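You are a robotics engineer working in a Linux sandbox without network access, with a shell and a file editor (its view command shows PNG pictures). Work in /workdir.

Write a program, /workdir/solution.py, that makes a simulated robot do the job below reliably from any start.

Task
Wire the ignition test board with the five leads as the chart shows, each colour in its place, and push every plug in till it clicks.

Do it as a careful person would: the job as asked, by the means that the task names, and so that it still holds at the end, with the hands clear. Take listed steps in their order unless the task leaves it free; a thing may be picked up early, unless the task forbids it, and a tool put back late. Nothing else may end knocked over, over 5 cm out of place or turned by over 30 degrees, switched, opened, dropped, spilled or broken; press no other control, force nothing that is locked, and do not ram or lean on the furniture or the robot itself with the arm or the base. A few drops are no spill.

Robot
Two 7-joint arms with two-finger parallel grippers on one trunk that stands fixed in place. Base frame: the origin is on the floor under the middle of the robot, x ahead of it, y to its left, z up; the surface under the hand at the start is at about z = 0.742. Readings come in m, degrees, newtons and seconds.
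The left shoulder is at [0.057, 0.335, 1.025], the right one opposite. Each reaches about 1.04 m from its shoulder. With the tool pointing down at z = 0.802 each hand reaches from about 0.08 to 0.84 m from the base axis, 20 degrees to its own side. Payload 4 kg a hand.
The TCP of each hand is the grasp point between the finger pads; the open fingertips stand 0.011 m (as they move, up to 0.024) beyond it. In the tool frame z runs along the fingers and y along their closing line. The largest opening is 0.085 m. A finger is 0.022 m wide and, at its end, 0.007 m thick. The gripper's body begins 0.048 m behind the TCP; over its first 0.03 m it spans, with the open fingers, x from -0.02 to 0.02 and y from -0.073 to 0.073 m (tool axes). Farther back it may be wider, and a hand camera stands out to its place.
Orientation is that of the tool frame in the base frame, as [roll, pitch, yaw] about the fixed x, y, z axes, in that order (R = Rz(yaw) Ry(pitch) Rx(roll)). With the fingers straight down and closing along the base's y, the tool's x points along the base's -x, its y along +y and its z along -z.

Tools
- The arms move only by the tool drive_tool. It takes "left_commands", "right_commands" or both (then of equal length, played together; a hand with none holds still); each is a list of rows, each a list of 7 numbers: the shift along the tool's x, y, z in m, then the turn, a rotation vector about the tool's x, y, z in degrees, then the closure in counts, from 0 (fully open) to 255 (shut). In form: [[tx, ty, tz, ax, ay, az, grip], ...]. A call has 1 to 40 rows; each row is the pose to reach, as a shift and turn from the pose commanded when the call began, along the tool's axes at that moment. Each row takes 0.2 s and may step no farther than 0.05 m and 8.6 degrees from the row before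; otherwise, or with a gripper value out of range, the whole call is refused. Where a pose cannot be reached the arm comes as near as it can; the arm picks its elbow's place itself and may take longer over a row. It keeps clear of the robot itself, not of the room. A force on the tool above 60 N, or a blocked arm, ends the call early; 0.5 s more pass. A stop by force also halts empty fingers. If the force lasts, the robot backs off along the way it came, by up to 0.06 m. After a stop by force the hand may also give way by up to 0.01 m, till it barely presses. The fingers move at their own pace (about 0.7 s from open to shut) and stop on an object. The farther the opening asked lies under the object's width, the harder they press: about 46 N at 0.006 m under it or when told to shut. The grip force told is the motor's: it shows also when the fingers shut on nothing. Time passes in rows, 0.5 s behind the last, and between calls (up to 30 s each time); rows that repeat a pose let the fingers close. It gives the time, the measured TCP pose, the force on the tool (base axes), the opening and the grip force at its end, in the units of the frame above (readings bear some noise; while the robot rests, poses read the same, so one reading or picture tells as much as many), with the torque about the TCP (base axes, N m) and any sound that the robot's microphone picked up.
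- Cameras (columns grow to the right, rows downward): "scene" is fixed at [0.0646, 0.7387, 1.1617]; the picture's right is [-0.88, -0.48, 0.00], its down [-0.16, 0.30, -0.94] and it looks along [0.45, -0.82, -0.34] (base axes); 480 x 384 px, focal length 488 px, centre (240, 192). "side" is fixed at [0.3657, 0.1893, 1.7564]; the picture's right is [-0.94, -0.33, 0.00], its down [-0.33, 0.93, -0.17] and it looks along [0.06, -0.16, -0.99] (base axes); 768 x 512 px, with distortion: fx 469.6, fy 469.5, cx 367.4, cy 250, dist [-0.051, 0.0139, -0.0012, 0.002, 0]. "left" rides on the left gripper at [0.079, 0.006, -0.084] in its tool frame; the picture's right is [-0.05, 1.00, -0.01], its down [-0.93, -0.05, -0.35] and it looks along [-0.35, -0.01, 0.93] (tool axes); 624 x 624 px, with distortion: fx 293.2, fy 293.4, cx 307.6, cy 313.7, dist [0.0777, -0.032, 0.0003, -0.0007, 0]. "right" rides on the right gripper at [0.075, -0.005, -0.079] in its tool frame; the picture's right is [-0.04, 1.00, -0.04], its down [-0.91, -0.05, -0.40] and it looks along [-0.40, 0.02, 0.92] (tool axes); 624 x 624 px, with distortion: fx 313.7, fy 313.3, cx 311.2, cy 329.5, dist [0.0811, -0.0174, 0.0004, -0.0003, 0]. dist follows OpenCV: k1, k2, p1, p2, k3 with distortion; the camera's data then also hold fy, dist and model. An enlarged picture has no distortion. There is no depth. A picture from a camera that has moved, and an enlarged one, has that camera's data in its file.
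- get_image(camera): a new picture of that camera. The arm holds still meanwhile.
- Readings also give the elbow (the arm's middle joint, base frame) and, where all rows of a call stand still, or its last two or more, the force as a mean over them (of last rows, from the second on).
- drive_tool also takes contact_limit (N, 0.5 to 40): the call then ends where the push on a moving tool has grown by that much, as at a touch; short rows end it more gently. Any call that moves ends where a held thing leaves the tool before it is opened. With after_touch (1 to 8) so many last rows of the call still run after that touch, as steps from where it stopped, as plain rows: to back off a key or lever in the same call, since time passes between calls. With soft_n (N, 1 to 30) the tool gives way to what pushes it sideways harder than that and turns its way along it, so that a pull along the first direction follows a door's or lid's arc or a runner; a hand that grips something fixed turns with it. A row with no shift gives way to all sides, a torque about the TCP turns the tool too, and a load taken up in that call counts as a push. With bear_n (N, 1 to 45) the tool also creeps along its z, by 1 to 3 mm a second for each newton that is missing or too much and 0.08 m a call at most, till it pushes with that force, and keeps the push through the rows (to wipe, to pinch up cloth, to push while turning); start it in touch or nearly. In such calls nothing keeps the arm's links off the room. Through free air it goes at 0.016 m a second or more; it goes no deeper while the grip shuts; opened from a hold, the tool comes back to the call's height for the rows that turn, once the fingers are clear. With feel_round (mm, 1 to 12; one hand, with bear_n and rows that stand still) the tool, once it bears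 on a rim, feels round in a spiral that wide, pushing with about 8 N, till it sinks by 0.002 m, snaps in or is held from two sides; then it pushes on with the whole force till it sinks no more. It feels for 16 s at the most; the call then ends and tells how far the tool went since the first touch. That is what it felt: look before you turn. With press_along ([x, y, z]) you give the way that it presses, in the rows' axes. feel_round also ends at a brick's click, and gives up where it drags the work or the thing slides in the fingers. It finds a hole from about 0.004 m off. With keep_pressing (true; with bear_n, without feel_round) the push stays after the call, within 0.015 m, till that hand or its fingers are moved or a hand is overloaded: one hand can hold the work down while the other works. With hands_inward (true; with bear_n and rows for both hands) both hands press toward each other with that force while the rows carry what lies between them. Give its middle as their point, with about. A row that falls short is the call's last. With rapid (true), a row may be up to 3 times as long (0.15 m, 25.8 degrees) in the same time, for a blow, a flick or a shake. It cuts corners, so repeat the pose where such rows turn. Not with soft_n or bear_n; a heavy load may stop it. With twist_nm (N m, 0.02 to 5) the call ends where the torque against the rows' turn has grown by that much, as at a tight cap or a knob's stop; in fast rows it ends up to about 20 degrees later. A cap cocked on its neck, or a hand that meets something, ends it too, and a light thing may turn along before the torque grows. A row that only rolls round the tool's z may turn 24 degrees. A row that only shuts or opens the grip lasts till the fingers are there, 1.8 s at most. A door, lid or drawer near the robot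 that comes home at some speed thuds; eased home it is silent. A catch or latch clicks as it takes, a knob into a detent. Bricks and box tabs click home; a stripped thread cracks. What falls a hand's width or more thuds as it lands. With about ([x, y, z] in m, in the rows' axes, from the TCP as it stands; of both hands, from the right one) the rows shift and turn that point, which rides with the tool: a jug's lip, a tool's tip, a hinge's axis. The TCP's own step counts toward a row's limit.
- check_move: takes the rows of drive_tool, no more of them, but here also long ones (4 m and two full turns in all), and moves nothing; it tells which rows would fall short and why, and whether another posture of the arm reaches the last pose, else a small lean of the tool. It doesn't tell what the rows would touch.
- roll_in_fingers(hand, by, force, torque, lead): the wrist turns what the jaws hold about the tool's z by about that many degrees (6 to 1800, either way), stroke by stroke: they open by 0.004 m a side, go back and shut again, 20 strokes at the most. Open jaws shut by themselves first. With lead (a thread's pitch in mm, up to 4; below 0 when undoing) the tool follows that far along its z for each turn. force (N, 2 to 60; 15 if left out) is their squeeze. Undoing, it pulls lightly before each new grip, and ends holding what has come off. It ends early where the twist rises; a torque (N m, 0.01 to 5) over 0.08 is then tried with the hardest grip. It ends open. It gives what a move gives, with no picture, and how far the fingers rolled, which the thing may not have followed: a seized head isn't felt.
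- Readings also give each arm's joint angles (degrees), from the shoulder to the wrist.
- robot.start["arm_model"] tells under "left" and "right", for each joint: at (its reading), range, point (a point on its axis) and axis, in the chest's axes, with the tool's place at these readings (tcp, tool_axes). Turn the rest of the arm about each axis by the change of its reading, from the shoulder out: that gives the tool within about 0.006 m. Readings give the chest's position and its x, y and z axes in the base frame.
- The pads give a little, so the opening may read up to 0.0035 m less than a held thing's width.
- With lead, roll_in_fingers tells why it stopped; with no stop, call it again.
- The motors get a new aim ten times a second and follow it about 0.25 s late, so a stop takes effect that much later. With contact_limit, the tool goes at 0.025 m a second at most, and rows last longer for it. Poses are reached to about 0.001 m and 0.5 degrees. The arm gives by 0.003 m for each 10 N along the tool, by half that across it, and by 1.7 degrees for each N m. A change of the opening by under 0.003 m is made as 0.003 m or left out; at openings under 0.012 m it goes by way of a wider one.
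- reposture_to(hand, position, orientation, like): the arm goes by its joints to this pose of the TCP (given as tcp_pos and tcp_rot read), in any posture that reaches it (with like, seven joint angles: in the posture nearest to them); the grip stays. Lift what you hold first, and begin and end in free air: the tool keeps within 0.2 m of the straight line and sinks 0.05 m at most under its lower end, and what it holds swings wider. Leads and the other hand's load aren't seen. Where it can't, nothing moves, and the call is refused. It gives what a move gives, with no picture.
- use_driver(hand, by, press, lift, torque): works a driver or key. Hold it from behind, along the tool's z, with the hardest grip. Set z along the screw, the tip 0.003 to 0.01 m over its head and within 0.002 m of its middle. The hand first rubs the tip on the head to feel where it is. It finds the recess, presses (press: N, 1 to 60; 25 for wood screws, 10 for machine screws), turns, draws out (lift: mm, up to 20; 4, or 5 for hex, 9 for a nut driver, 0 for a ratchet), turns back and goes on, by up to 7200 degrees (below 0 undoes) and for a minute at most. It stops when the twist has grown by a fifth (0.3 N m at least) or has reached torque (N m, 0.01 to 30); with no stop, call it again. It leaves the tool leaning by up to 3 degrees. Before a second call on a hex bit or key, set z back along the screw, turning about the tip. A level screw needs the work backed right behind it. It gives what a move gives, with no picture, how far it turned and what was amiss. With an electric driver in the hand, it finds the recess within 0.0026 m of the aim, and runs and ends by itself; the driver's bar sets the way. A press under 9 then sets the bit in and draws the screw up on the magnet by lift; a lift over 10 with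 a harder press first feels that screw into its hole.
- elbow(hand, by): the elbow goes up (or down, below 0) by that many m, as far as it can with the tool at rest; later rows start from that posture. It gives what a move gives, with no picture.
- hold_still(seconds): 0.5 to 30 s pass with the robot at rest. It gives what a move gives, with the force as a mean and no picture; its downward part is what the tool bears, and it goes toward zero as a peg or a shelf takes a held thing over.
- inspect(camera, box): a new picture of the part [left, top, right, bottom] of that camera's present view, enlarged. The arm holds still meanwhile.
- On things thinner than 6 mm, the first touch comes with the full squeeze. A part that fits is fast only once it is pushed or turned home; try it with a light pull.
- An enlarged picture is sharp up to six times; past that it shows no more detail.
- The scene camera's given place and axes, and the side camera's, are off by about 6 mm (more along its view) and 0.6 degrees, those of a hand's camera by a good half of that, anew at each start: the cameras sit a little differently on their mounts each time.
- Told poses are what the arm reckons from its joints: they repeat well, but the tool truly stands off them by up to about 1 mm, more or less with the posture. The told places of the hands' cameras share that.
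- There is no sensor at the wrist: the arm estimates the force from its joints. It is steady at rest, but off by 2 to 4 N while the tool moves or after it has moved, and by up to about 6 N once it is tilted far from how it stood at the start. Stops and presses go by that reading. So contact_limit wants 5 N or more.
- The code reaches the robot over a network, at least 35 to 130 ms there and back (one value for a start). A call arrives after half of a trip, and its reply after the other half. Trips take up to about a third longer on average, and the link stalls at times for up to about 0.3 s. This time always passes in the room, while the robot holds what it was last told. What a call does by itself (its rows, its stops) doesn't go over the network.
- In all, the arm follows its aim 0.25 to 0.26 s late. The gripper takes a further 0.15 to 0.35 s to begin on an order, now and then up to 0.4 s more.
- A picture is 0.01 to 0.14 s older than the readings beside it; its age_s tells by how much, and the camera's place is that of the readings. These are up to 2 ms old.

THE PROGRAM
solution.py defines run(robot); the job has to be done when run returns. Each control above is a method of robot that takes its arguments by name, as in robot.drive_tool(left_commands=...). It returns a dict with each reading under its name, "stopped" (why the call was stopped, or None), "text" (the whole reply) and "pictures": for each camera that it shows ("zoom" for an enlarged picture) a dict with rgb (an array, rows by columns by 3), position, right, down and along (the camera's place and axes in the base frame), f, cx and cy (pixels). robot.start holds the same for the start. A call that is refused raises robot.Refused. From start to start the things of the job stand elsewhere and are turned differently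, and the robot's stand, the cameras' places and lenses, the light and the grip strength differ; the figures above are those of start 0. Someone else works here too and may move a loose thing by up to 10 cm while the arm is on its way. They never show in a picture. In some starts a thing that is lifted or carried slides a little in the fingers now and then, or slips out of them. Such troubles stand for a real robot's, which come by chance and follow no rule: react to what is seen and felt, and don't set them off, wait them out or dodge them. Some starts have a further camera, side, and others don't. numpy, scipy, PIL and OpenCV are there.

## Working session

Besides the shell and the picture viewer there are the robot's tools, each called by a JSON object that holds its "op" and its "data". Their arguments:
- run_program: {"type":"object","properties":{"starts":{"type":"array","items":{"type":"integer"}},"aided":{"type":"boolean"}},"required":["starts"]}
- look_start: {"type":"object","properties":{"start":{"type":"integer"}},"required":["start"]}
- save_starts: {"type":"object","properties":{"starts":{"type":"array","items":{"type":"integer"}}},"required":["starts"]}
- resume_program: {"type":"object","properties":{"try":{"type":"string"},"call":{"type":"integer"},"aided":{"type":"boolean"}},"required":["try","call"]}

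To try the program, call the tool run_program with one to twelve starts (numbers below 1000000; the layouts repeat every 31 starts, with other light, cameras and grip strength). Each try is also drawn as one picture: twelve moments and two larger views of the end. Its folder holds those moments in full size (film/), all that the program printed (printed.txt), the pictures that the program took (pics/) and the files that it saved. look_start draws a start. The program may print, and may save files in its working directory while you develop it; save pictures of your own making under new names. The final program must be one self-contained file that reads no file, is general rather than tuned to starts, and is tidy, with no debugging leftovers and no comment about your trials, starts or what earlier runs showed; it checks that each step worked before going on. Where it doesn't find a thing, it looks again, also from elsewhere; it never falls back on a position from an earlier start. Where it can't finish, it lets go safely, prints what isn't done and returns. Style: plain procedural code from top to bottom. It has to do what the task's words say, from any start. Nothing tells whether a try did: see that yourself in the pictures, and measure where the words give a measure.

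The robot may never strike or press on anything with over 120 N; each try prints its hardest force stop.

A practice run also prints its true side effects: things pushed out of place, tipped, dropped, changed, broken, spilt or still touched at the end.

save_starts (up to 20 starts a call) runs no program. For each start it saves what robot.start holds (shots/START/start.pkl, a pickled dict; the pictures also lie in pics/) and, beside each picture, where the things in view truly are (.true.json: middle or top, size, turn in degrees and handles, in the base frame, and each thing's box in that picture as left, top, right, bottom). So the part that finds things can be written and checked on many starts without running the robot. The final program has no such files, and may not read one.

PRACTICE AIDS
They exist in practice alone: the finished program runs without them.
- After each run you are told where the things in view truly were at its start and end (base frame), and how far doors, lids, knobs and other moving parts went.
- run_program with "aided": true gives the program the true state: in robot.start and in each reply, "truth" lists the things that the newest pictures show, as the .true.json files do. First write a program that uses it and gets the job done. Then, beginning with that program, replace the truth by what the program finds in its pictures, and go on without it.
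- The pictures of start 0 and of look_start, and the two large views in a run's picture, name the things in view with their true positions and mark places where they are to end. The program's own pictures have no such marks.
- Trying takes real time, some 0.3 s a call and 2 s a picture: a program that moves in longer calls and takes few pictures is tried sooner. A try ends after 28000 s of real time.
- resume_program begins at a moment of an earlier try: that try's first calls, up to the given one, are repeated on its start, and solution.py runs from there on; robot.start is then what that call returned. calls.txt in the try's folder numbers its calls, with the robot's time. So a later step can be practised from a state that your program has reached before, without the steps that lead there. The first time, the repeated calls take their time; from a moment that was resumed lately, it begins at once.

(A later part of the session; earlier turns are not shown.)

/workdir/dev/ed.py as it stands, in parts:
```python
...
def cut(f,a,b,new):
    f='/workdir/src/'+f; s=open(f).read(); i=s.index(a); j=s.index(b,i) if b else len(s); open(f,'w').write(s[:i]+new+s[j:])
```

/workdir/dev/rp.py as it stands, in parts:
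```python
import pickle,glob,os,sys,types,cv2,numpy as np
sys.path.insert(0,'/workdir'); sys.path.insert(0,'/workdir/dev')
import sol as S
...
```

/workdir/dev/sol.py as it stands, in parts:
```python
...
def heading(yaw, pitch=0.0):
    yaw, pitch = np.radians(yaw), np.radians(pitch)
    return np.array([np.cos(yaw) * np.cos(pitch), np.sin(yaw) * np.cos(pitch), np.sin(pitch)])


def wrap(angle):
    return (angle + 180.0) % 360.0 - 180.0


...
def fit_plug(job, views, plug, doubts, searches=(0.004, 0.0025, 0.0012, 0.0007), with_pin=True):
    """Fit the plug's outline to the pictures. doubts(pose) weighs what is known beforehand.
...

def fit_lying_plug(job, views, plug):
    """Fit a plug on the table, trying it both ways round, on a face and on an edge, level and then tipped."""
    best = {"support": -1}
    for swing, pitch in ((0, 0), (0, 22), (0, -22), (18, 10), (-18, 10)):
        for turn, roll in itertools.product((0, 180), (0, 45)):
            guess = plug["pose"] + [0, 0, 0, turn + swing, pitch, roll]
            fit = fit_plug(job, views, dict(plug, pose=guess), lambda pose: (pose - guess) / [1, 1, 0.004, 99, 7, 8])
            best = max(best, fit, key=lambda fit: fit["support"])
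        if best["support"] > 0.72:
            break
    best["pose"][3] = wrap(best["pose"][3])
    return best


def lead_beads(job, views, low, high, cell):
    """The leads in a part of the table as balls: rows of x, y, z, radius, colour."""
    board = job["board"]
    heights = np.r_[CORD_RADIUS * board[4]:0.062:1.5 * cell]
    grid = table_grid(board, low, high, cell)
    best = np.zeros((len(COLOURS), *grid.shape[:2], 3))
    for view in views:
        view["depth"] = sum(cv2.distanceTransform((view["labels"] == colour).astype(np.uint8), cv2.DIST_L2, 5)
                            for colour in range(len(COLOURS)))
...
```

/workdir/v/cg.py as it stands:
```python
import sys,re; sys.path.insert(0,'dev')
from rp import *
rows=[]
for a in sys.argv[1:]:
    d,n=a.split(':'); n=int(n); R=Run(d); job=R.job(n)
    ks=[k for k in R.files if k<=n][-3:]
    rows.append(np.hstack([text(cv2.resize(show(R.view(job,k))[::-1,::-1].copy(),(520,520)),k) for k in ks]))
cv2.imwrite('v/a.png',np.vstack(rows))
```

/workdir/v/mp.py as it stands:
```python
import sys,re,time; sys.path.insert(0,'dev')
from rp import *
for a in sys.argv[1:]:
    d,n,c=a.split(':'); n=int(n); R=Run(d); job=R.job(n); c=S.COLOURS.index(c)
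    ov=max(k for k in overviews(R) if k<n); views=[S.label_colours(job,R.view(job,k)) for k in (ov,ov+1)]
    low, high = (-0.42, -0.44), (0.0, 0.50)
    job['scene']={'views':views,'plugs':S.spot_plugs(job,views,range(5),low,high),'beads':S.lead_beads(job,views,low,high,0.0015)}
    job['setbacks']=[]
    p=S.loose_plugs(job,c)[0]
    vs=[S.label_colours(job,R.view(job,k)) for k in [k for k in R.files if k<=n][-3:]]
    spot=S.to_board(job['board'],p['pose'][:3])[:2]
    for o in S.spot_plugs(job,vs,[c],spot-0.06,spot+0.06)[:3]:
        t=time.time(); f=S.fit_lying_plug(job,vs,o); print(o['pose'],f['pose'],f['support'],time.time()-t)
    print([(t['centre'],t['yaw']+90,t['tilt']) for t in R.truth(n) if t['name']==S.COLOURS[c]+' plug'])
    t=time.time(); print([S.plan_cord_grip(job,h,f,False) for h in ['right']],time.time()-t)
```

```bash
cd /workdir && cat > /tmp/e.py <<'EOF'
import sys; sys.path.insert(0,'/workdir/dev')
from ed import *
cut('40_leads.py','def fit_lying_plug','def lead_beads','''def fit_lying_plug(job, views, plug):
    """Fit a plug on the table, trying it both ways round, on a face and on an edge, level and then tipped."""
    best = {"support": -1}
    for slide, swing, pitch in ((0, 0, 0), (0, 0, 22), (0, 0, -22), (0, 18, 10), (0, -18, 10),
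                                (0.008, 0, 15), (-0.008, 0, 15)):
        for turn, roll in itertools.product((0, 180), (0, 45)):
            guess = plug["pose"] + [*slide * heading(plug["pose"][3]), turn + swing, pitch, roll]
            fit = fit_plug(job, views, dict(plug, pose=guess), lambda pose: (pose - guess) / [1, 1, 0.004, 99, 7, 8])
            best = max(best, fit, key=lambda fit: fit["support"])
        if best["support"] > 0.72:
            break
    best["pose"][3] = wrap(best["pose"][3])
    return best


''')
EOF
python3 /tmp/e.py; cat src/*.py dev/wrap.py > dev/sol.py; python3 v/mp.py 028_start4:522:green 028_start4:537:green 028_start4:567:green; python3 v/cg.py 028_start4:522
```

```text
[  0.5417  -0.1461   0.7696 176.7982   0.       0.    ] [  0.5508  -0.1465   0.7662 170.5588  18.9074  17.5731] 0.515625 5.179214715957642
[([0.553, -0.148, 0.766], 136.0, 71), ([0.634, 0.011, 0.777], 5.0, 91)]
[None] 0.000396728515625
[   0.5417   -0.1461    0.7696 -175.7018    0.        0.    ] [  0.5428  -0.1454   0.7697 168.0386  13.826   18.4568] 0.5620437956204379 5.134526252746582
[([0.553, -0.148, 0.766], 136.0, 71), ([0.634, 0.011, 0.777], 5.0, 91)]
[None] 0.00044536590576171875
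[  0.5416  -0.1441   0.7696 161.7982   0.       0.    ] [  0.5516  -0.1467   0.7659  -9.3911 -18.662   67.6776] 0.8044077134986226 5.20786714553833
[([0.553, -0.148, 0.766], 136.0, 71), ([0.634, 0.011, 0.777], 5.0, 91)]
[{'cost': np.float64(3.2695917933125163), 'blocked': np.float64(0.4800513189361422), 'tip': array([ 0.5242, -0.1414,  0.7459]), 'axes': array([[-0.9593,  0.2823,  0.    ],
       [ 0.2823,  0.9593,  0.    ],
       [ 0.    ,  0.    , -1.    ]]), 'opening': 0.017, 'ahead': np.float64(0.02888724407948399), 'turn': 0, 'hand': 'right'}] 0.07166171073913574
```

View /workdir/v/a.png

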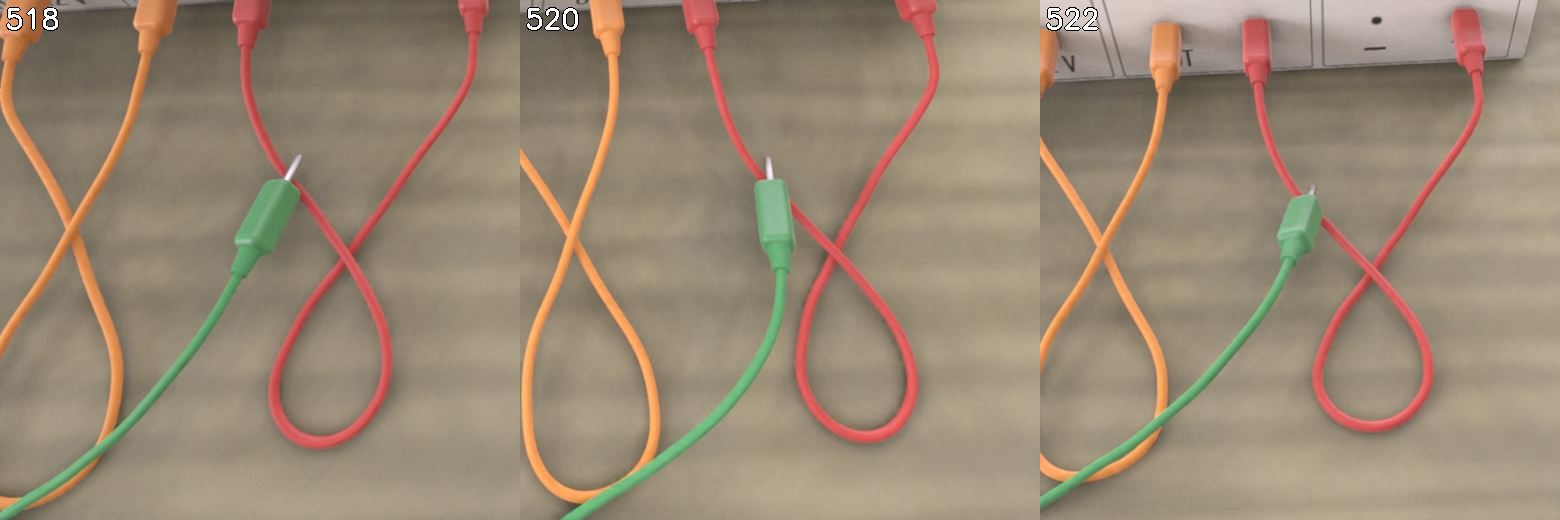

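```bash
cd /workdir && cat > /tmp/e.py <<'EOF'
import sys; sys.path.insert(0,'/workdir/dev')
from ed import *
cut('40_leads.py','def fit_lying_plug','def lead_beads','''def fit_lying_plug(job, views, plug):
    """Fit a plug on the table, trying it both ways round, on a face and on an edge, level and then tipped."""
    def better(best, guess):
        fit = fit_plug(job, views, dict(plug, pose=guess), lambda pose: (pose - guess) / [1, 1, 0.004, 99, 7, 8])
        return max(best, fit, key=lambda fit: fit["support"])

    best = {"support": -1}
    for slide, swing, pitch in ((0, 0, 0), (0, 0, 22), (0, 0, -22), (0, 18, 10), (0, -18, 10),
                                (0.008, 0, 15), (-0.008, 0, 15), (0.008, 0, -15), (-0.008, 0, -15)):
        for turn, roll in itertools.product((0, 180), (0, 45)):
            best = better(best, plug["pose"] + [*slide * heading(plug["pose"][3]), turn + swing, pitch, roll])
        best = better(best, best["pose"] * [1, 1, 1, 1, -1, -1] + [0, 0, 0, 180, 0, 0])
        if best["support"] > 0.72:
            break
    best["pose"][3] = wrap(best["pose"][3])
    return best


''')
EOF
python3 /tmp/e.py; cat src/*.py dev/wrap.py > dev/sol.py; python3 v/mp.py 028_start4:522:green 028_start4:537:green 028_start4:567:green | cut -c1-200; ./test.sh t/lim.py; cat src/30_board.py
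```

```text
[  0.5417  -0.1461   0.7696 176.7982   0.       0.    ] [  0.5509  -0.1465   0.767   -9.2207 -19.2472 -21.6647] 0.800561797752809 2.4984543323516846
[([0.553, -0.148, 0.766], 136.0, 71), ([0.634, 0.011, 0.777], 5.0, 91)]
[{'cost': np.float64(3.022360108463311), 'blocked': np.float64(0.05), 'tip': array([ 0.5204, -0.1405,  0.7459]), 'axes': array([[-0.9601,  0.2796,  0.    ],
       [ 0.2796,  0.9601,  0.    ],
       [ 0.    ,  0.    , -1.    ]]), 'opening': 0.017, 'ahead': np.float64(0.03158622660110698), 'turn': 0, 'hand': 'right'}] 0.060381174087524414
[   0.5417   -0.1461    0.7696 -175.7018    0.        0.    ] [  0.5514  -0.1457   0.7644  -6.195  -24.612   47.8296] 0.6116207951070336 7.184370279312134
[([0.553, -0.148, 0.766], 136.0, 71), ([0.634, 0.011, 0.777], 5.0, 91)]
[{'cost': np.float64(3.1454535736556593), 'blocked': np.float64(0.15000000000000002), 'tip': array([ 0.5189, -0.1398,  0.7459]), 'axes': array([[-0.9397,  0.342 ,  0.    ],
       [ 0.342 ,  0.9397,  0.    ],
       [ 0.    ,  0.    , -1.    ]]), 'opening': 0.017, 'ahead': np.float64(0.033912997699191524), 'turn': 0, 'hand': 'right'}] 0.039453983306884766
[  0.5416  -0.1441   0.7696 161.7982   0.       0.    ] [  0.5516  -0.1467   0.7659  -9.3911 -18.662   67.6776] 0.8044077134986226 3.966442108154297
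[([0.553, -0.148, 0.766], 136.0, 71), ([0.634, 0.011, 0.777], 5.0, 91)]
[{'cost': np.float64(3.2695917933125163), 'blocked': np.float64(0.4800513189361422), 'tip': array([ 0.5242, -0.1414,  0.7459]), 'axes': array([[-0.9593,  0.2823,  0.    ],
       [ 0.2823,  0.9593,  0.    ],
       [ 0.    ,  0.    , -1.    ]]), 'opening': 0.017, 'ahead': np.float64(0.02888724407948399), 'turn': 0, 'hand': 'right'}] 0.041233062744140625


# ---------------------------------------------------------------- the board and its chart
# A board is [x, y, z, yaw, size]: the foot of its middle socket, and the way plugs go in.

def from_board(board, local):
    """Base frame point of (into the board, to the left, up from the table)."""
    return board[:3] + np.asarray(local, float) @ frame(board[3]).T


def to_board(board, points):
    return (np.asarray(points) - board[:3]) @ frame(board[3])


def socket_points(board):
    return from_board(board, board[4] * np.array([[0, along, SOCKET_HEIGHT] for along in SOCKETS]))


def find_holes(view):
    """Pixels of small dark ovals that stand alone on a plain, pale ground."""
    grey = cv2.GaussianBlur(view["rgb"].astype(np.float32).mean(2), (0, 0), 0.7)
    ground = cv2.morphologyEx(grey, cv2.MORPH_CLOSE, np.ones((61, 61), np.uint8))
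    count, labels, stats, centres = cv2.connectedComponentsWithStats(
        (grey < 0.55 * ground).astype(np.uint8))
    circle = np.array([heading(a)[:2] for a in range(0, 360, 12)])
    holes = []
    for label in range(1, count):
        x, y, wide, high, area = stats[label]
        if area < 6 or max(wide, high) > 58 or area < 0.5 * wide * high:
            continue
        rows, columns = np.nonzero(labels[y:y + high, x:x + wide] == label)
        spread, axes = np.linalg.eigh(np.cov(columns, rows) + np.eye(2) / 12)
        radii = 2 * np.sqrt(spread)
        if radii[1] > 2.6 * radii[0] or area < 0.8 * np.pi * radii.prod():
            continue
        ring = np.vstack([centres[label] + circle * (radii * k + 2) @ axes.T for k in (1.4, 1.8)])
        around = pick_pixels(grey, ring, 0)
        pale = np.median(around)
        if around.min() < 0.8 * pale or pale < 0.7 * ground[y, x]:
            continue
        patch = np.s_[max(y - 2, 0):y + high + 2, max(x - 2, 0):x + wide + 2]
        weight = np.clip((0.75 - grey[patch] / pale) / 0.35, 0, 1)
        if weight.max() > 0.5:
            row, column = ndimage.center_of_mass(weight)
            holes.append([column + patch[1].start, row + patch[0].start])
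    return np.reshape(holes, (-1, 2))


def match_row(views, height, sockets, sizes):
    """Find the spacing of these sockets among the holes seen from one place, taken at a given height."""
    found = [(view, pixel) for view in views for pixel in find_holes(view)]
    least = max(0.6 * len(sockets), min(len(sockets), 4) - 0.6)
    if len(found) < least:
        return None
    spots = np.array([on_plane(view, pixel, height * UP, UP)[0, :2] for view, pixel in found])
    tree, best = cKDTree(spots), (least, None)
    for first, second in zip(sockets, sockets[len(sockets) // 2:]):
        steps = (spots[:, None] - spots[None]) / (SOCKETS[first] - SOCKETS[second])
        size = np.linalg.norm(steps, axis=2)
        for i, j in zip(*np.nonzero((size > sizes[0]) & (size < sizes[1]) & (steps[..., 1] > 0.5 * size))):
            middle = spots[j] - SOCKETS[second] * steps[i, j]
            miss = tree.query(middle + SOCKETS[sockets, None] * steps[i, j])[0]
            score = np.clip(1 - (miss / 0.006) ** 2, 0, 1).sum()
            if score > best[0]:
                best = score, np.r_[middle, height - SOCKET_HEIGHT * size[i, j], yaw_of(steps[i, j]) - 90, size[i, j]]
    return best[1]


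def match_holes(view, board, within):
    """The (view, pixel, socket) of each hole that lies where the board has a socket."""
    holes = find_holes(view)
    if not len(holes):
        return []
    spots = on_plane(view, holes, board[:3], heading(board[3]))
    miss, nearest = cKDTree(spots).query(socket_points(board))
    return [(view, holes[nearest[k]], k) for k in np.nonzero(miss < within)[0]]


def hole_errors(board, sightings):
    """By how many millimetres each sighting misses its socket."""
    points = socket_points(board)
    return np.concatenate([(project(view, points[k]) - pixel) * 1000 / pixels_per_metre(view, points[k])
                           for view, pixel, k in sightings])


def fit_board(board, sightings, spread):
    """The board that fits the sightings; spread is how far each of its numbers may be off."""
    fit = least_squares(lambda change: np.r_[hole_errors(board + change * spread, sightings) / 0.15, change],
                        np.zeros(5), loss="soft_l1", f_scale=3)
    return board + fit.x * spread


def survey(job):
    """Look for the row of free sockets from one place after another. Yields (board, views)."""
    free = [socket for socket in range(len(SOCKETS)) if socket not in job["seated"]]
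    height, sizes = ROUGH_TABLE_Z + SOCKET_HEIGHT, (0.75, 1.3)
    if "board" in job:
        height, sizes = socket_points(job["board"])[0, 2], job["board"][4] * np.array([0.98, 1.02])
    for x, y, z, yaw in ((0.38, 0.06, 0.22, 0), (0.46, -0.08, 0.24, 0), (0.46, 0.25, 0.24, 0),
                         (0.40, 0.10, 0.28, -20)):
        for hand, side in SIDES.items():
            rest(job, OTHER[hand])
            job["grip"][hand] = 0
            if travel(job, hand, (np.array([x, y * side, ROUGH_TABLE_Z + z]), tool_axes(yaw * side, 28))):
                views = [look(job, hand, [left, 190, left + 240, 430]) for left in (0, 192, 384)]
                board = match_row(views, height, free, sizes)
                if board is not None:
                    yield board, views


def measure_board(job, board, views):
    """Measure a roughly known board by seeing its sockets from many sides. False if they don't fit."""
    spread = np.array([0.03, 0.03, 0.01, 3, 0.05])
    if "board" in job:
        board, spread[[2, 4]] = np.r_[board[:2], job["table"], board[3], job["board"][4]], 0
    sightings = [seen for view in views for seen in match_holes(view, board, 0.008)]
    for hand in sorted(SIDES, key=lambda hand: is_at(job, hand, rest_pose(hand))):
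        rest(job, OTHER[hand])
        job["grip"][hand] = 0
        arrived = False
        for tilt, back, left, height in ((15, 0.12, 0.06, 0.16), (-5, 0.04, 0.12, 0.16), (15, 0.09, 0.19, 0.09)):
            left = 0.015 + left * SIDES[hand]
            pose = within_reach(job, hand, (from_board(board, [-back, left, height]), tool_axes(board[3], tilt)))
            arrived = move(job, hand, [pose]) if arrived else travel(job, hand, pose)
            views.append(look_at(job, hand, from_board(board, [0, left, SOCKET_HEIGHT]), 0.11))
            sightings += match_holes(views[-1], board, 0.014)
            board = fit_board(board, sightings, spread) if sightings else board
    sightings = [seen for view in views for seen in match_holes(view, board, 0.004) if seen[2] not in job["seated"]]
    if (len({id(view) for view, _, _ in sightings}) < (2 if "board" in job else 4)
            or len({socket for _, _, socket in sightings}) < 0.65 * (len(SOCKETS) - len(job["seated"]))):
        return False
    board = fit_board(board, sightings, spread)
    log('board', board, 'err', hole_errors(board, sightings).std(), len(sightings))  #DEV
    if hole_errors(board, sightings).std() > 1.2:
        return False
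    job["board"], job["table"] = board, board[2]
    return True


def find_board(job):
    """Look for the board where it last stood, then all over the table."""
    job["board_in_doubt"] = False
    if "board" in job and measure_board(job, job["board"], []):
        return True
    return any(measure_board(job, board, views) for board, views in survey(job))


def chart_dots(view):
    """The chart's row of terminals in a picture, as pixels from the board's left to its right."""
    bright = cv2.GaussianBlur(view["rgb"].max(2).astype(np.float32), (0, 0), 0.7)
    paper = cv2.morphologyEx(bright, cv2.MORPH_CLOSE, np.ones((41, 41), np.uint8))
    dark = cv2.morphologyEx((bright < 0.42 * paper).astype(np.uint8), cv2.MORPH_OPEN, disc(7))
    _, _, stats, dots = cv2.connectedComponentsWithStats(dark)
    wide, high, area = stats[:, 2:].T
    keep = (area > 0.6 * wide * high) & (np.maximum(wide, high) < np.minimum(1.7 * np.minimum(wide, high), 35))
    dots, area = dots[keep], area[keep]
    for i in range(len(dots)):
        for j in np.nonzero(dots[:, 0] > dots[i, 0] + 150)[0]:
            along = (dots[j] - dots[i]) / np.linalg.norm(dots[j] - dots[i])
            in_row = np.abs((dots - dots[i]) @ [-along[1], along[0]]) < 3
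            in_row &= np.abs(np.log(area / np.sqrt(area[i] * area[j]))) < 0.6
            if in_row.sum() == len(SOCKETS):
                return dots[in_row][np.argsort(-dots[in_row, 0])], np.sqrt(area[in_row].mean() / np.pi)
    return None, 0


def read_chart(job):
    """The two sockets of each colour, from the lines that leave the chart's terminals."""
    board = job["board_at_chart"] = job["board"]
    hand = "left" if board[1] > 0 else "right"
    rest(job, OTHER[hand])
    for back, left, radius in ((0.02, 0.04, 0.24), (0.05, 0.0, 0.32), (0.0, 0.09, 0.27)):
        pose = from_board(board, [-back, left, 0.31]), tool_axes(board[3], 40)
        if not travel(job, hand, within_reach(job, hand, pose)):
            continue
        view = look_at(job, hand, from_board(board, [0.23, left, 0.16]), radius)
        dots, size = chart_dots(view)
        if dots is None:
            continue
        along = (dots[0] - dots[-1]) / np.linalg.norm(dots[0] - dots[-1])
        below = np.array([along[1], -along[0]])
        patch = np.array([a * along + b * below for a in np.linspace(-1.6, 1.6, 25) for b in (1.8, 2.3, 2.8)])
        ends = {colour: [] for colour in COLOURS}
        for socket, dot in enumerate(dots):
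            rgb = np.stack([pick_pixels(view["rgb"][..., k], dot + size * patch, 0) for k in range(3)], -1)
            paper = np.median(rgb[np.argsort(rgb.min(1))[-20:]], axis=0) + 1
            hue, saturation, value = cv2.cvtColor((rgb / paper).astype(np.float32)[None], cv2.COLOR_RGB2HSV)[0].T
            line = (saturation > 0.45) & (value > 0.35)
            if line.sum() >= 6:
                ends[COLOURS[np.bincount(nearest_colour(hue[line])).argmax()]].append(socket)
        if all(len(sockets) == 2 for sockets in ends.values()):
            return ends
    return None
```

{"op": "run_program", "data": {"starts": [9,4,6,13,0,5,10,11], "aided": true}}

```text
start 9: the program ran to its end; ended at 1600 s after 907 calls; force stops 0; side effects: none; picture: runs/032_start9/film.png
truly, at the start (base frame, m): red lead middle [0.353, -0.156, 0.738]; red plug middle [0.458, -0.133, 0.741], turned -68.0 degrees; red plug middle [0.459, -0.113, 0.741], turned -68.0 degrees; orange lead middle [0.302, -0.359, 0.737]; orange plug middle [0.424, -0.325, 0.741], turned -84.0 degrees; orange plug middle [0.403, -0.414, 0.741], turned -102.0 degrees; green lead middle [0.417, 0.053, 0.739]; green plug middle [0.518, 0.082, 0.741], turned -97.0 degrees; green plug middle [0.537, 0.028, 0.741], turned -81.0 degrees; blue lead middle [0.377, -0.221, 0.737]; blue plug middle [0.492, -0.21, 0.741], turned -97.0 degrees; blue plug middle [0.485, -0.261, 0.741], turned -97.0 degrees; yellow lead middle [0.407, 0.014, 0.737]; yellow plug middle [0.502, -0.05, 0.741], turned -127.0 degrees; yellow plug middle [0.491, -0.059, 0.741], turned -122.0 degrees; dowel sleeve middle [0.442, 0.297, 0.753], turned -85.0 degrees
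truly, at the end (base frame, m): red lead middle [0.451, -0.417, 0.747]; red plug middle [0.563, -0.374, 0.763], turned -94.0 degrees; red plug middle [0.557, -0.461, 0.762], turned -94.0 degrees; orange lead middle [0.462, -0.314, 0.745]; orange plug middle [0.566, -0.337, 0.763], turned -94.0 degrees; orange plug middle [0.57, -0.286, 0.763], turned -94.0 degrees; green lead middle [0.479, -0.329, 0.75]; green plug middle [0.56, -0.424, 0.763], turned -95.0 degrees; green plug middle [0.573, -0.249, 0.763], turned -94.0 degrees; blue lead middle [0.472, -0.115, 0.747]; blue plug middle [0.586, -0.074, 0.763], turned -94.0 degrees; blue plug middle [0.578, -0.176, 0.763], turned -94.0 degrees; yellow lead middle [0.478, -0.067, 0.748]; yellow plug middle [0.59, -0.01, 0.763], turned -94.0 degrees; yellow plug middle [0.581, -0.139, 0.763], turned -94.0 degrees; dowel sleeve middle [0.434, 0.396, 0.753], turned -85.0 degrees
10 of 10 plugs are home.

start 4: the program ran to its end; ended at 1148 s after 644 calls; force stops 0; side effects: none; picture: runs/032_start4/film.png
truly, at the start (base frame, m): red lead middle [0.484, 0.0, 0.749]; red plug middle [0.549, 0.074, 0.752], turned -84.0 degrees; red plug middle [0.619, 0.018, 0.752], turned -73.0 degrees; orange lead middle [0.48, -0.163, 0.749]; orange plug middle [0.605, -0.184, 0.752], turned -99.0 degrees; orange plug middle [0.556, -0.231, 0.752], turned -147.0 degrees; green lead middle [0.428, 0.285, 0.749]; green plug middle [0.558, 0.342, 0.752], turned -76.0 degrees; green plug middle [0.502, 0.285, 0.752], turned -43.0 degrees; blue lead middle [0.481, -0.153, 0.751]; blue plug middle [0.572, -0.083, 0.752], turned -72.0 degrees; blue plug middle [0.595, -0.13, 0.753], turned -45.0 degrees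; yellow lead middle [0.396, 0.138, 0.749]; yellow plug middle [0.457, 0.196, 0.752], turned -110.0 degrees; yellow plug middle [0.541, 0.116, 0.752], turned -101.0 degrees; dowel sleeve middle [0.38, 0.443, 0.763], turned -69.0 degrees
truly, at the end (base frame, m): red lead middle [0.536, -0.183, 0.759]; red plug middle [0.644, -0.125, 0.777], turned -86.0 degrees; red plug middle [0.651, -0.221, 0.776], turned -86.0 degrees; orange lead middle [0.531, -0.065, 0.765]; orange plug middle [0.641, -0.085, 0.777], turned -86.0 degrees; orange plug middle [0.637, -0.029, 0.777], turned -86.0 degrees; green lead middle [0.547, -0.099, 0.766]; green plug middle [0.648, -0.181, 0.777], turned 106.0 degrees; green plug middle [0.634, 0.011, 0.777], turned -85.0 degrees; blue lead middle [0.513, 0.146, 0.76]; blue plug middle [0.62, 0.204, 0.777], turned -86.0 degrees; blue plug middle [0.628, 0.092, 0.777], turned -86.0 degrees; yellow lead middle [0.511, 0.188, 0.76]; yellow plug middle [0.614, 0.275, 0.777], turned -86.0 degrees; yellow plug middle [0.625, 0.133, 0.777], turned -86.0 degrees; head washer middle [0.427, 0.462, 0.764], turned -69.0 degrees
10 of 10 plugs are home.

start 6: the program ran to its end; ended at 1522 s after 892 calls; force stops 0; side effects: none; picture: runs/032_start6/film.png
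truly, at the start (base frame, m): red lead middle [0.5, -0.046, 0.737]; red plug middle [0.601, 0.027, 0.741], turned -71.0 degrees; red plug middle [0.595, -0.039, 0.741], turned -65.0 degrees; orange lead middle [0.488, -0.283, 0.737]; orange plug middle [0.6, -0.22, 0.741], turned -76.0 degrees; orange plug middle [0.594, -0.303, 0.741], turned -70.0 degrees; green lead middle [0.397, 0.101, 0.737]; green plug middle [0.504, 0.146, 0.741], turned -80.0 degrees; green plug middle [0.513, 0.095, 0.741], turned -80.0 degrees; blue lead middle [0.553, -0.166, 0.737]; blue plug middle [0.626, -0.119, 0.741], turned -47.0 degrees; blue plug middle [0.662, -0.1, 0.741], turned -42.0 degrees; yellow lead middle [0.477, 0.121, 0.739]; yellow plug middle [0.588, 0.146, 0.741], turned -90.0 degrees; yellow plug middle [0.588, 0.094, 0.741], turned -90.0 degrees; dowel sleeve middle [0.509, 0.362, 0.752], turned -22.0 degrees
truly, at the end (base frame, m): red lead middle [0.62, -0.253, 0.75]; red plug middle [0.726, -0.281, 0.763], turned -78.0 degrees; red plug middle [0.708, -0.194, 0.763], turned -78.0 degrees; orange lead middle [0.591, -0.155, 0.746]; orange plug middle [0.7, -0.157, 0.763], turned -78.0 degrees; orange plug middle [0.689, -0.107, 0.763], turned -78.0 degrees; green lead middle [0.612, -0.187, 0.76]; green plug middle [0.718, -0.244, 0.763], turned 102.0 degrees; green plug middle [0.681, -0.07, 0.763], turned -78.0 degrees; blue lead middle [0.549, 0.055, 0.748]; blue plug middle [0.645, 0.104, 0.763], turned -78.0 degrees; blue plug middle [0.666, 0.004, 0.763], turned -78.0 degrees; yellow lead middle [0.538, 0.086, 0.753]; yellow plug middle [0.631, 0.169, 0.763], turned -78.0 degrees; yellow plug middle [0.658, 0.04, 0.763], turned -78.0 degrees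; head washer middle [0.441, 0.446, 0.753], turned -22.0 degrees
10 of 10 plugs are home.

start 13: the program ran to its end; ended at 1317 s after 731 calls; force stops 0; side effects: none; picture: runs/032_start13/film.png
truly, at the start (base frame, m): red lead middle [0.485, -0.014, 0.745]; red plug middle [0.591, 0.033, 0.748], turned -79.0 degrees; red plug middle [0.601, -0.018, 0.748], turned -79.0 degrees; orange lead middle [0.395, -0.235, 0.745]; orange plug middle [0.513, -0.236, 0.748], turned -101.0 degrees; orange plug middle [0.501, -0.248, 0.748], turned -90.0 degrees; green lead middle [0.6, 0.301, 0.745]; green plug middle [0.695, 0.279, 0.748], turned -137.0 degrees; green plug middle [0.683, 0.194, 0.748], turned -136.0 degrees; blue lead middle [0.442, -0.117, 0.745]; blue plug middle [0.574, -0.079, 0.748], turned -80.0 degrees; blue plug middle [0.526, -0.179, 0.748], turned -86.0 degrees; yellow lead middle [0.502, 0.096, 0.745]; yellow plug middle [0.584, 0.193, 0.748], turned -46.0 degrees; yellow plug middle [0.612, 0.111, 0.748], turned -47.0 degrees; ignition test board middle [0.726, -0.027, 0.817], turned -104.0 degrees
truly, at the end (base frame, m): red lead middle [0.507, -0.176, 0.755]; red plug middle [0.626, -0.157, 0.77], turned -103.0 degrees; red plug middle [0.604, -0.243, 0.77], turned -103.0 degrees; orange lead middle [0.53, -0.079, 0.755]; orange plug middle [0.646, -0.071, 0.77], turned -103.0 degrees; orange plug middle [0.633, -0.12, 0.77], turned -103.0 degrees; green lead middle [0.533, -0.097, 0.753]; green plug middle [0.655, -0.034, 0.77], turned -103.0 degrees; green plug middle [0.614, -0.207, 0.77], turned -104.0 degrees; blue lead middle [0.585, 0.107, 0.756]; blue plug middle [0.672, 0.039, 0.77],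 turned -104.0 degrees; blue plug middle [0.696, 0.139, 0.77], turned -103.0 degrees; yellow lead middle [0.591, 0.168, 0.755]; yellow plug middle [0.71, 0.203, 0.77], turned -103.0 degrees; yellow plug middle [0.681, 0.075, 0.77], turned -103.0 degrees; dowel sleeve middle [0.661, 0.456, 0.76], turned -89.0 degrees
10 of 10 plugs are home.

start 0: the program ran to its end; ended at 1384 s after 792 calls; force stops 0; side effects: none; picture: runs/032_start0/film.png
truly, at the start (base frame, m): red lead middle [0.447, 0.058, 0.745]; red plug middle [0.577, 0.094, 0.748], turned -74.0 degrees; red plug middle [0.536, 0.003, 0.748], turned -82.0 degrees; orange lead middle [0.367, -0.211, 0.745]; orange plug middle [0.503, -0.196, 0.748], turned -88.0 degrees; orange plug middle [0.452, -0.268, 0.748], turned -102.0 degrees; green lead middle [0.489, 0.264, 0.746]; green plug middle [0.597, 0.312, 0.748], turned -79.0 degrees; green plug middle [0.607, 0.261, 0.748], turned -78.0 degrees; blue lead middle [0.406, -0.11, 0.745]; blue plug middle [0.512, -0.047, 0.748], turned -65.0 degrees; blue plug middle [0.511, -0.086, 0.748], turned -66.0 degrees; yellow lead middle [0.46, 0.251, 0.749]; yellow plug middle [0.548, 0.187, 0.749], turned -160.0 degrees; yellow plug middle [0.512, 0.144, 0.748], turned -128.0 degrees; ignition test board middle [0.664, -0.002, 0.823], turned -103.0 degrees
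truly, at the end (base frame, m): red lead middle [0.443, -0.172, 0.764]; red plug middle [0.536, -0.236, 0.772], turned -121.0 degrees; red plug middle [0.558, -0.143, 0.772], turned -103.0 degrees; orange lead middle [0.47, -0.056, 0.753]; orange plug middle [0.567, -0.103, 0.773], turned -103.0 degrees; orange plug middle [0.579, -0.049, 0.772], turned -103.0 degrees; green lead middle [0.467, -0.076, 0.759]; green plug middle [0.545, -0.197, 0.772], turned 77.0 degrees; green plug middle [0.588, -0.01, 0.773], turned 77.0 degrees; blue lead middle [0.509, 0.144, 0.756]; blue plug middle [0.631, 0.177, 0.772], turned -103.0 degrees; blue plug middle [0.606, 0.069, 0.772], turned -103.0 degrees; yellow lead middle [0.526, 0.204, 0.756]; yellow plug middle [0.647, 0.246, 0.772], turned -103.0 degrees; yellow plug middle [0.615, 0.108, 0.772], turned -103.0 degrees; dowel sleeve middle [0.461, 0.486, 0.76], turned -106.0 degrees
10 of 10 plugs are home.

start 5: the program ran to its end; ended at 1332 s after 757 calls; force stops 0; side effects: none; picture: runs/032_start5/film.png
truly, at the start (base frame, m): red lead middle [0.447, 0.155, 0.75]; red plug middle [0.523, 0.224, 0.754], turned -76.0 degrees; red plug middle [0.57, 0.193, 0.754], turned -51.0 degrees; orange lead middle [0.468, -0.126, 0.75]; orange plug middle [0.542, -0.018, 0.754], turned -50.0 degrees; orange plug middle [0.573, -0.095, 0.754], turned -36.0 degrees; green lead middle [0.322, 0.389, 0.75]; green plug middle [0.459, 0.417, 0.754], turned -107.0 degrees; green plug middle [0.387, 0.343, 0.754], turned -40.0 degrees; blue lead middle [0.474, 0.044, 0.75]; blue plug middle [0.596, 0.067, 0.754], turned -77.0 degrees; blue plug middle [0.571, 0.03, 0.754], turned -53.0 degrees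; yellow lead middle [0.375, 0.288, 0.75]; yellow plug middle [0.47, 0.368, 0.754], turned -56.0 degrees; yellow plug middle [0.495, 0.272, 0.754], turned -104.0 degrees; dowel sleeve middle [0.429, 0.609, 0.765], turned -40.0 degrees
truly, at the end (base frame, m): red lead middle [0.629, -0.121, 0.762]; red plug middle [0.718, -0.036, 0.779], turned -70.0 degrees; red plug middle [0.752, -0.13, 0.779], turned -70.0 degrees; orange lead middle [0.593, -0.007, 0.76]; orange plug middle [0.703, 0.003, 0.779], turned -70.0 degrees; orange plug middle [0.683, 0.057, 0.779], turned -70.0 degrees; green lead middle [0.606, -0.022, 0.762]; green plug middle [0.737, -0.091, 0.779], turned 110.0 degrees; green plug middle [0.669, 0.097, 0.779], turned -70.0 degrees; blue lead middle [0.511, 0.209, 0.764]; blue plug middle [0.601, 0.285, 0.779], turned -70.0 degrees; blue plug middle [0.64, 0.176, 0.779], turned -70.0 degrees; yellow lead middle [0.497, 0.246, 0.761]; yellow plug middle [0.574, 0.353, 0.779], turned -70.0 degrees; yellow plug middle [0.626, 0.216, 0.779], turned -70.0 degrees; dowel sleeve middle [0.429, 0.609, 0.765], turned -40.0 degrees
10 of 10 plugs are home.

start 10: the program ran to its end; ended at 1407 s after 850 calls; force stops 0; side effects: none; picture: runs/032_start10/film.png
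truly, at the start (base frame, m): red lead middle [0.364, -0.095, 0.738]; red plug middle [0.472, -0.032, 0.739], turned -76.0 degrees; red plug middle [0.474, -0.087, 0.739], turned -69.0 degrees; orange lead middle [0.474, -0.344, 0.735]; orange plug middle [0.541, -0.258, 0.739], turned -51.0 degrees; orange plug middle [0.613, -0.344, 0.739], turned -87.0 degrees; green lead middle [0.361, 0.265, 0.735]; green plug middle [0.486, 0.323, 0.739], turned -68.0 degrees; green plug middle [0.442, 0.154, 0.739], turned -133.0 degrees; blue lead middle [0.421, -0.177, 0.737]; blue plug middle [0.527, -0.163, 0.739], turned -44.0 degrees; blue plug middle [0.522, -0.219, 0.739], turned -97.0 degrees; yellow lead middle [0.392, 0.074, 0.735]; yellow plug middle [0.518, 0.144, 0.739], turned -69.0 degrees; yellow plug middle [0.486, 0.043, 0.739], turned -68.0 degrees; ignition test board middle [0.661, 0.008, 0.818], turned -82.0 degrees
truly, at the end (base frame, m): red lead middle [0.654, -0.227, 0.749]; red plug middle [0.78, -0.261, 0.764], turned 111.0 degrees; red plug middle [0.743, -0.167, 0.765], turned 111.0 degrees; orange lead middle [0.621, -0.144, 0.749]; orange plug middle [0.728, -0.127, 0.765], turned -69.0 degrees; orange plug middle [0.707, -0.072, 0.765], turned -69.0 degrees; green lead middle [0.655, -0.159, 0.749]; green plug middle [0.691, -0.033, 0.765], turned -68.0 degrees; green plug middle [0.765, -0.222, 0.765], turned -69.0 degrees; blue lead middle [0.531, 0.072, 0.748]; blue plug middle [0.617, 0.157, 0.765], turned -69.0 degrees; blue plug middle [0.66, 0.047, 0.765], turned -69.0 degrees; yellow lead middle [0.514, 0.118, 0.747]; yellow plug middle [0.59, 0.226, 0.765], turned -69.0 degrees; yellow plug middle [0.644, 0.087, 0.765],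 turned -69.0 degrees; plug cap middle [0.507, 0.457, 0.765], turned -118.0 degrees
10 of 10 plugs are home.

start 11: the program ran to its end; ended at 1700 s after 961 calls; force stops 0; side effects: none; picture: runs/032_start11/film.png
truly, at the start (base frame, m): red lead middle [0.365, -0.026, 0.746]; red plug middle [0.49, -0.044, 0.749], turned -109.0 degrees; red plug middle [0.452, -0.084, 0.749], turned -102.0 degrees; orange lead middle [0.331, -0.197, 0.745]; orange plug middle [0.436, -0.253, 0.749], turned -122.0 degrees; orange plug middle [0.413, -0.271, 0.749], turned -128.0 degrees; green lead middle [0.351, 0.176, 0.746]; green plug middle [0.47, 0.196, 0.749], turned -92.0 degrees; green plug middle [0.458, 0.159, 0.749], turned -81.0 degrees; blue lead middle [0.386, -0.106, 0.746]; blue plug middle [0.497, -0.14, 0.749], turned -117.0 degrees; blue plug middle [0.473, -0.186, 0.749], turned -121.0 degrees; yellow lead middle [0.393, 0.115, 0.746]; yellow plug middle [0.504, 0.101, 0.749], turned -113.0 degrees; yellow plug middle [0.495, 0.049, 0.749], turned -113.0 degrees; ignition test board middle [0.627, -0.032, 0.821], turned -102.0 degrees
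truly, at the end (base frame, m): red lead middle [0.489, -0.231, 0.759]; red plug middle [0.592, -0.195, 0.772], turned 88.0 degrees; red plug middle [0.587, -0.289, 0.772], turned 87.0 degrees; orange lead middle [0.488, -0.143, 0.765]; orange plug middle [0.595, -0.102, 0.772], turned -140.0 degrees; orange plug middle [0.592, -0.156, 0.772], turned 87.0 degrees; green lead middle [0.503, -0.165, 0.773]; green plug middle [0.598, -0.062, 0.772], turned 88.0 degrees; green plug middle [0.59, -0.249, 0.772], turned 32.0 degrees; blue lead middle [0.5, 0.075, 0.767]; blue plug middle [0.601, 0.016, 0.772], turned -93.0 degrees; blue plug middle [0.606, 0.125, 0.772], turned -91.0 degrees; yellow lead middle [0.509, 0.129, 0.755]; yellow plug middle [0.602, 0.056, 0.772], turned -93.0 degrees; yellow plug middle [0.609, 0.193, 0.772], turned -92.0 degrees; dowel sleeve middle [0.518, 0.451, 0.761], turned -80.0 degrees
10 of 10 plugs are home.
```

```bash
cd /workdir && cp -r src dev/src_v4 && python3 dev/story.py runs/032* | cut -c1-170
```

```text
== runs/032_start0
58 y(-120,134,6 y-35) 2l out(-88,204 c-0.26) *
117 y(-78,186,11 y-13) 0l blocked cord 1.5 lay(-134,240 y-13)
143 y(-128,242,6 y-13) 0l *
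203 r(-68,2,6 y10) 8r out(-100,-244 c-0.26) *
263 r(-124,-228,6 y-35) 10r blocked cord 0.0
287 r(-124,-226,6 y-35) 10r *
345 g(-62,248,38 y40) 5l blocked
360 b(-72,-92,11 y25) 3l out(-146,188 c-0.24) *
416 b(-166,192,11 y2) 1l held(lean -8 s0.34) lay(-148,274 y-13)
447 b(-134,282,6 y32) 1l *
503 g(-52,252,23 y40) 5l blocked
518 o(-56,-200,6 y2) 7r out(-100,-14 c-0.29) *
576 o(-100,-24,11 y55) 6r *
634 g(-50,250,23 y32) 5l blocked cord 1.5 out(-104,-38 c-0.21)
661 g(-118,48,11 y10) 5l out(-136,-142 c-0.26) *
721 g(-132,-114,6 y-58) 9r * SEATS
== runs/032_start10
61 y(-60,182,6 y23) 0l out(-100,128 c-0.32) *
135 y(-122,154,6 y-30) 2l slid3.6 *
203 b(-106,-178,6 y-7) 3l out(-86,230 c-0.28) *
271 b(-104,242,12 y68) 1l helped True True False lay(-82,194 y8) BOARD
331 b(-60,196,12 y23) 1l *
386 r(-88,-154,6 y-30) 8r out(-96,-274 c-0.28) *
441 r(-136,-268,6 y-52) 10r * HEARD@484 pop BOARD
532 g(-84,394,25 y29) 5l out(-170,80 c0.00) *
587 g(-196,62,6 y156) 9r STOP@624 the arm was blocked (hand WEAK@625 *
646 o(-238,-158,6 y36) 7r out(-126,-18 c-0.28) *
704 o(-140,-10,6 y104) 6r * SEATS
779 r(-132,-230,6 y-31) 10r STOP@815 the arm was blocked (hand WEAK@816 * SEATS
== runs/032_start11
61 y(-90,132,6 y-19) 2l out(-100,256 c-0.32) * felt12.1
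118 y(-78,264,11 y56) 0l felt9.6 *
173 b(-46,-106,6 y-27) 3l out(-170,242 c-0.22) *
229 b(-188,212,23 y78) 1l blocked cord 2.7 lay(-230,156 y63)
255 b(-262,144,6 y116) 1l *
309 g(-134,236,30 y101) 5l blocked
324 r(-28,-60,6 y11) 8r out(-148,-280 c-0.25) * HEARD@371 pop
382 r(-140,-266,6 y-87) 10r lay(-94,-180 y-12) BOARD
455 r(-160,-146,6 y-10) 10r lay(-118,-234 y-3)
487 r(-124,-118,6 y20) 10r * felt11.9
541 o(-188,-216,6 y-40) 7r blocked
556 o(-164,-196,6 y-33) 7r blocked cord 3.0 out(-100,-94 c-0.32)
591 g(-104,258,6 y65) 5l blocked
606 o(-86,-104,11 y5) 7r out(-100,-12 c-0.29) * felt11.5
659 o(-126,-36,6 y-3) 6r * felt11.7
709 g(-128,272,6 y95) 5l blocked
724 g(-102,260,6 y65) 5l blocked cord 2.7 out(-100,0 c-0.32)
763 g(-42,14,6 y-10) 5r out(-100,-188 c-0.32) *
818 g(-144,-168,6 y-47) 9r * SEATS
894 r(-28,-258,11 y20) 8r * SEATS
== runs/032_start13
58 y(-134,200,6 y39) 0l out(-100,112 c-0.32) STOP@94 the arm was blocked (hand WEAK@95 *
118 y(-108,118,6 y-36) 2l felt7.1 *
177 b(-82,-64,6 y9) 3l out(-98,186 c-0.31) *
237 b(-112,182,6 y69) 1l *
299 g(-52,310,22 y-43) 5l out(-118,-168 c-0.30) *
357 g(-112,-154,6 y-51) 9r *
416 o(-112,-246,6 y2) 7r blocked
431 r(-90,48,6 y9) 8r out(-88,-290 c-0.24) *
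497 r(-94,-284,6 y-51) 10r helped True False True *
555 o(-100,-230,6 y-13) 7r blocked
570 o(-112,-246,6 y2) 7r blocked cord 2.4 out(-100,-84 c-0.31)
597 o(-152,-252,6 y-28) 7r out(-118,18 c-0.26) *
662 o(-106,26,6 y24) 6r * SEATS
== runs/032_start4
60 y(-98,114,6 y-11) 2l out(-86,250 c-0.30) felt8.1 *
120 y(-106,236,6 y12) 0l *
176 o(-58,-192,6 y-10) 7r out(-130,24 c-0.25) felt8.2 *
234 o(-138,10,6 y72) 6r *
291 g(-124,282,6 y49) 5l out(-160,-184 c-0.26) *
352 g(-174,-162,11 y-71) 9r *
407 b(-70,-134,6 y12) 3l out(-100,192 c-0.32) *
465 b(-86,210,6 y19) 1l *
519 r(-96,68,6 y4) 8r out(-100,-234 c-0.32) *
576 r(-104,-232,6 y-18) 10r * SEATS
== runs/032_start5
60 b(-30,-16,6 y10) 3l out(-138,184 c-0.25) lay(-96,42 y10) BOARD
122 o(-100,-92,6 y40) 7r out(-100,-18 c-0.30) *
176 o(-124,-18,6 y115) 6r *
236 g(-186,292,6 y47) 5l out(-100,-200 c-0.32) *
293 g(-88,-166,6 y-35) 9r slid1.4 *
360 r(-74,152,6 y18) 8r out(-100,-242 c-0.32) *
419 r(-124,-238,6 y-5) 10r *
475 y(-102,302,6 y33) 0l out(-100,126 c-0.32) * BOARD
576 y(-168,158,12 y-33) 2l *
633 b(-142,96,6 y5) 1l out(-100,84 c-0.32) *
689 b(-124,100,6 y12) 3l * SEATS
== runs/032_start6
61 y(-68,228,10 y3) 0l out(-112,148 c-0.28) *
117 y(-118,150,10 y-19) 2l *
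176 g(-152,190,6 y11) 5r lay(-116,-8 y11)
208 g(-142,184,6 y18) 5r out(-100,-180 c-0.32) *
269 g(-80,-162,10 y-11) 9r STOP@305 the arm was blocked (hand WEAK@306 *
328 b(-36,-26,6 y42) 3r width None missed
351 r(-92,48,6 y27) 8r out(-92,-216 c-0.31) *
406 r(-100,-208,6 y-56) 10r STOP@445 the arm was blocked (hand WEAK@446 *
467 b(-38,-26,6 y49) 3r width None missed
492 o(-132,-120,16 y12) 7r *
549 o(-134,-220,10 y-33) 6r *
609 b(-38,-26,10 y42) 3r missed cord 2.8 out(-100,76 c-0.32)
651 b(-52,76,10 y64) 3l blocked
666 b(-74,50,10 y42) 3l blocked cord 2.8 out(-100,76 c-0.32)
695 b(-86,20,10 y64) 3l blocked
710 b(-108,-18,10 y12) 3l blocked
725 b(-88,16,10 y57) 3l blocked cord 6.4 out(-100,76 c-0.32)
761 b(-132,22,10 y64) 3l out(-86,188 c-0.27) *
823 b(-54,200,6 y42) 1l * SEATS
== runs/032_start9
67 o(-152,-86,6 y4) 7r out(-86,82 c-0.19) *
125 o(-112,64,10 y64) 6r *
187 g(-58,276,6 y11) 5r out(-100,-176 c-0.32) *
245 g(-122,-128,10 y-78) 9r STOP@279 the arm was blocked (hand WEAK@280 *
302 r(-130,110,6 y20) 8r blocked
317 y(-102,188,10 y-33) 0l blocked
332 b(-94,-14,6 y-3) 3r out(-158,170 c-0.26) *
391 b(-142,192,6 y57) 1l *
447 r(-132,128,6 y27) 8r blocked
462 y(-92,200,10 y-33) 0l blocked
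477 y(-104,192,21 y-26) 0l blocked cord 2.8 out(-100,240 c-0.32)
514 r(-194,88,6 y19) 8r unseen
529 y(-72,240,6 y27) 0l out(-86,134 c-0.26) * BOARD
607 y(-104,152,6 y11) 2l blocked cord 2.0 lay(-232,148 y-79)
642 y(-194,186,6 y-27) 2l *
698 r(-140,108,21 y18) 8r blocked cord 0.0
736 r(-140,108,21 y18) 8r blocked cord 1.7 out(-122,-148 c-0.29)
772 r(-54,-134,28 y26) 8r out(-90,-224 c-0.30) helped True False True STOP@809 the arm was blocked (hand WEAK@810 *
832 r(-128,-214,6 y-27) 10r STOP@870 the arm was blocked (hand WEAK@871 * SEATS
```

```bash
cd /workdir && cat dev/moved.py; for d in runs/032*; do echo $d $(grep -c 'heard' $d/log.txt) $(grep cpu $d/log.txt); grep heard $d/log.txt | sed 's/^\[[0-9]*\] //' | sort | uniq -c | cut -c1-150; done
```

```text
import sys,pickle,glob,numpy as np
for d in sys.argv[1:]:
    try: st,C=pickle.load(open(d+'/calls.pkl','rb'))
    except Exception: continue
    last={};out=[]
    first=next((i for i,c in enumerate(C) if c[0]=='drive_tool' and any(k.endswith('commands') and v[-1][6]==255 for k,v in c[1].items())),len(C))
    for i,r in enumerate([st]+[c[2] for c in C]):
        if not isinstance(r,dict) or not r.get('pictures'): continue
        for t in r.get('truth') or []:
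            n=t['name']
            if 'plug' in n or ('lead' in n and i>first) or 'centre' not in t: continue
            if n in last and np.linalg.norm(np.subtract(t['centre'],last[n]))>0.006: out.append('%d %s %.0f'%(i,n,1000*np.linalg.norm(np.subtract(t['centre'],last[n]))))
            last[n]=t['centre']
    print(d[5:],len(C),out[:6])
runs/032_start0 10 [792] cpu 104.1520
     10 heard snap
runs/032_start10 12 [850] cpu 72.5133
      1 heard pop
     11 heard snap
runs/032_start11 12 [961] cpu 108.2333
      1 heard pop
     11 heard snap
runs/032_start13 10 [731] cpu 75.3298
     10 heard snap
runs/032_start4 10 [644] cpu 50.0088
     10 heard snap
runs/032_start5 10 [757] cpu 62.3614
     10 heard snap
runs/032_start6 10 [892] cpu 92.9987
     10 heard snap
runs/032_start9 10 [907] cpu 98.3471
     10 heard snap
```

```bash
cd /workdir; cat dev/lg.sh; dev/lg.sh 032_start10 470 500 | cut -c1-170; echo; dev/lg.sh 032_start11 355 380 | cut -c1-170; cat v/h.py
```

```text
#!/bin/bash
# dev/lg.sh RUN from to  (call numbers)
awk -v a=${2:-0} -v b=${3:-99999} '{n=substr($1,2)+0} n>=a && n<=b' /workdir/runs/$1/log.txt | grep -v "] push \|] truth${4:+\\|$4}" | sed "s/array(//g; s/np.float64//g; s/  */ /g; s/stopped in row//; s/the force on the tool changed by as much.*/limit/; s/'//g; s/\(\.[0-9][0-9][0-9]\)[0-9]*/\1/g; s/\([1-9][0-9]*\.[0-9]\)[0-9]*/\1/g" | cut -c1-170
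[470] stop  13 (left hand): limit
[470] touched True [-1.1 0.777 -0.661]
[471] helped True True True
[471] slid 0.000 0.878 6.0
[475] entered 0.006 [-3.7 0. -2.2]
[476] holding [12.1 1.9 28.2 ]
[481] heard snap
[484] heard pop

[355] helped True True True
[355] slid 0.000 0.851 10.0
[360] entered 0.006 [-5.7 -0.7 3. ]
[361] holding [ 8.4 -2.4 31.1 ]
[365] heard snap
[371] heard pop
import sys; sys.path.insert(0,'dev')
from rp import *
R=Run(sys.argv[1]); a,b=int(sys.argv[2]),int(sys.argv[3])
job=R.job(a); B=job['board']; F=S.frame(B[3]); print(B)
for n in range(a,b+1):
    c=R.C[n-1]; r=c[2]
    if c[0]=='drive_tool':
        job['reading']=r; s=''
        for h in S.SIDES:
            p,ax=S.pose_of(job,h); tip=p+S.FINGERTIP*ax[:,2]
            s+=' %s tip %s F %s'%(h[0],np.round(S.to_board(B,tip)*1000,1),np.round(S.force_of(job,h)@F))
        print(n,s,r.get('heard',''))
    elif isinstance(r,dict) and r.get('truth'):
        print(n,[(np.round(S.to_board(B,t['centre'])*1000,1),t['yaw'],t.get('tilt')) for t in r['truth'] if 'board' in t['name']])
```

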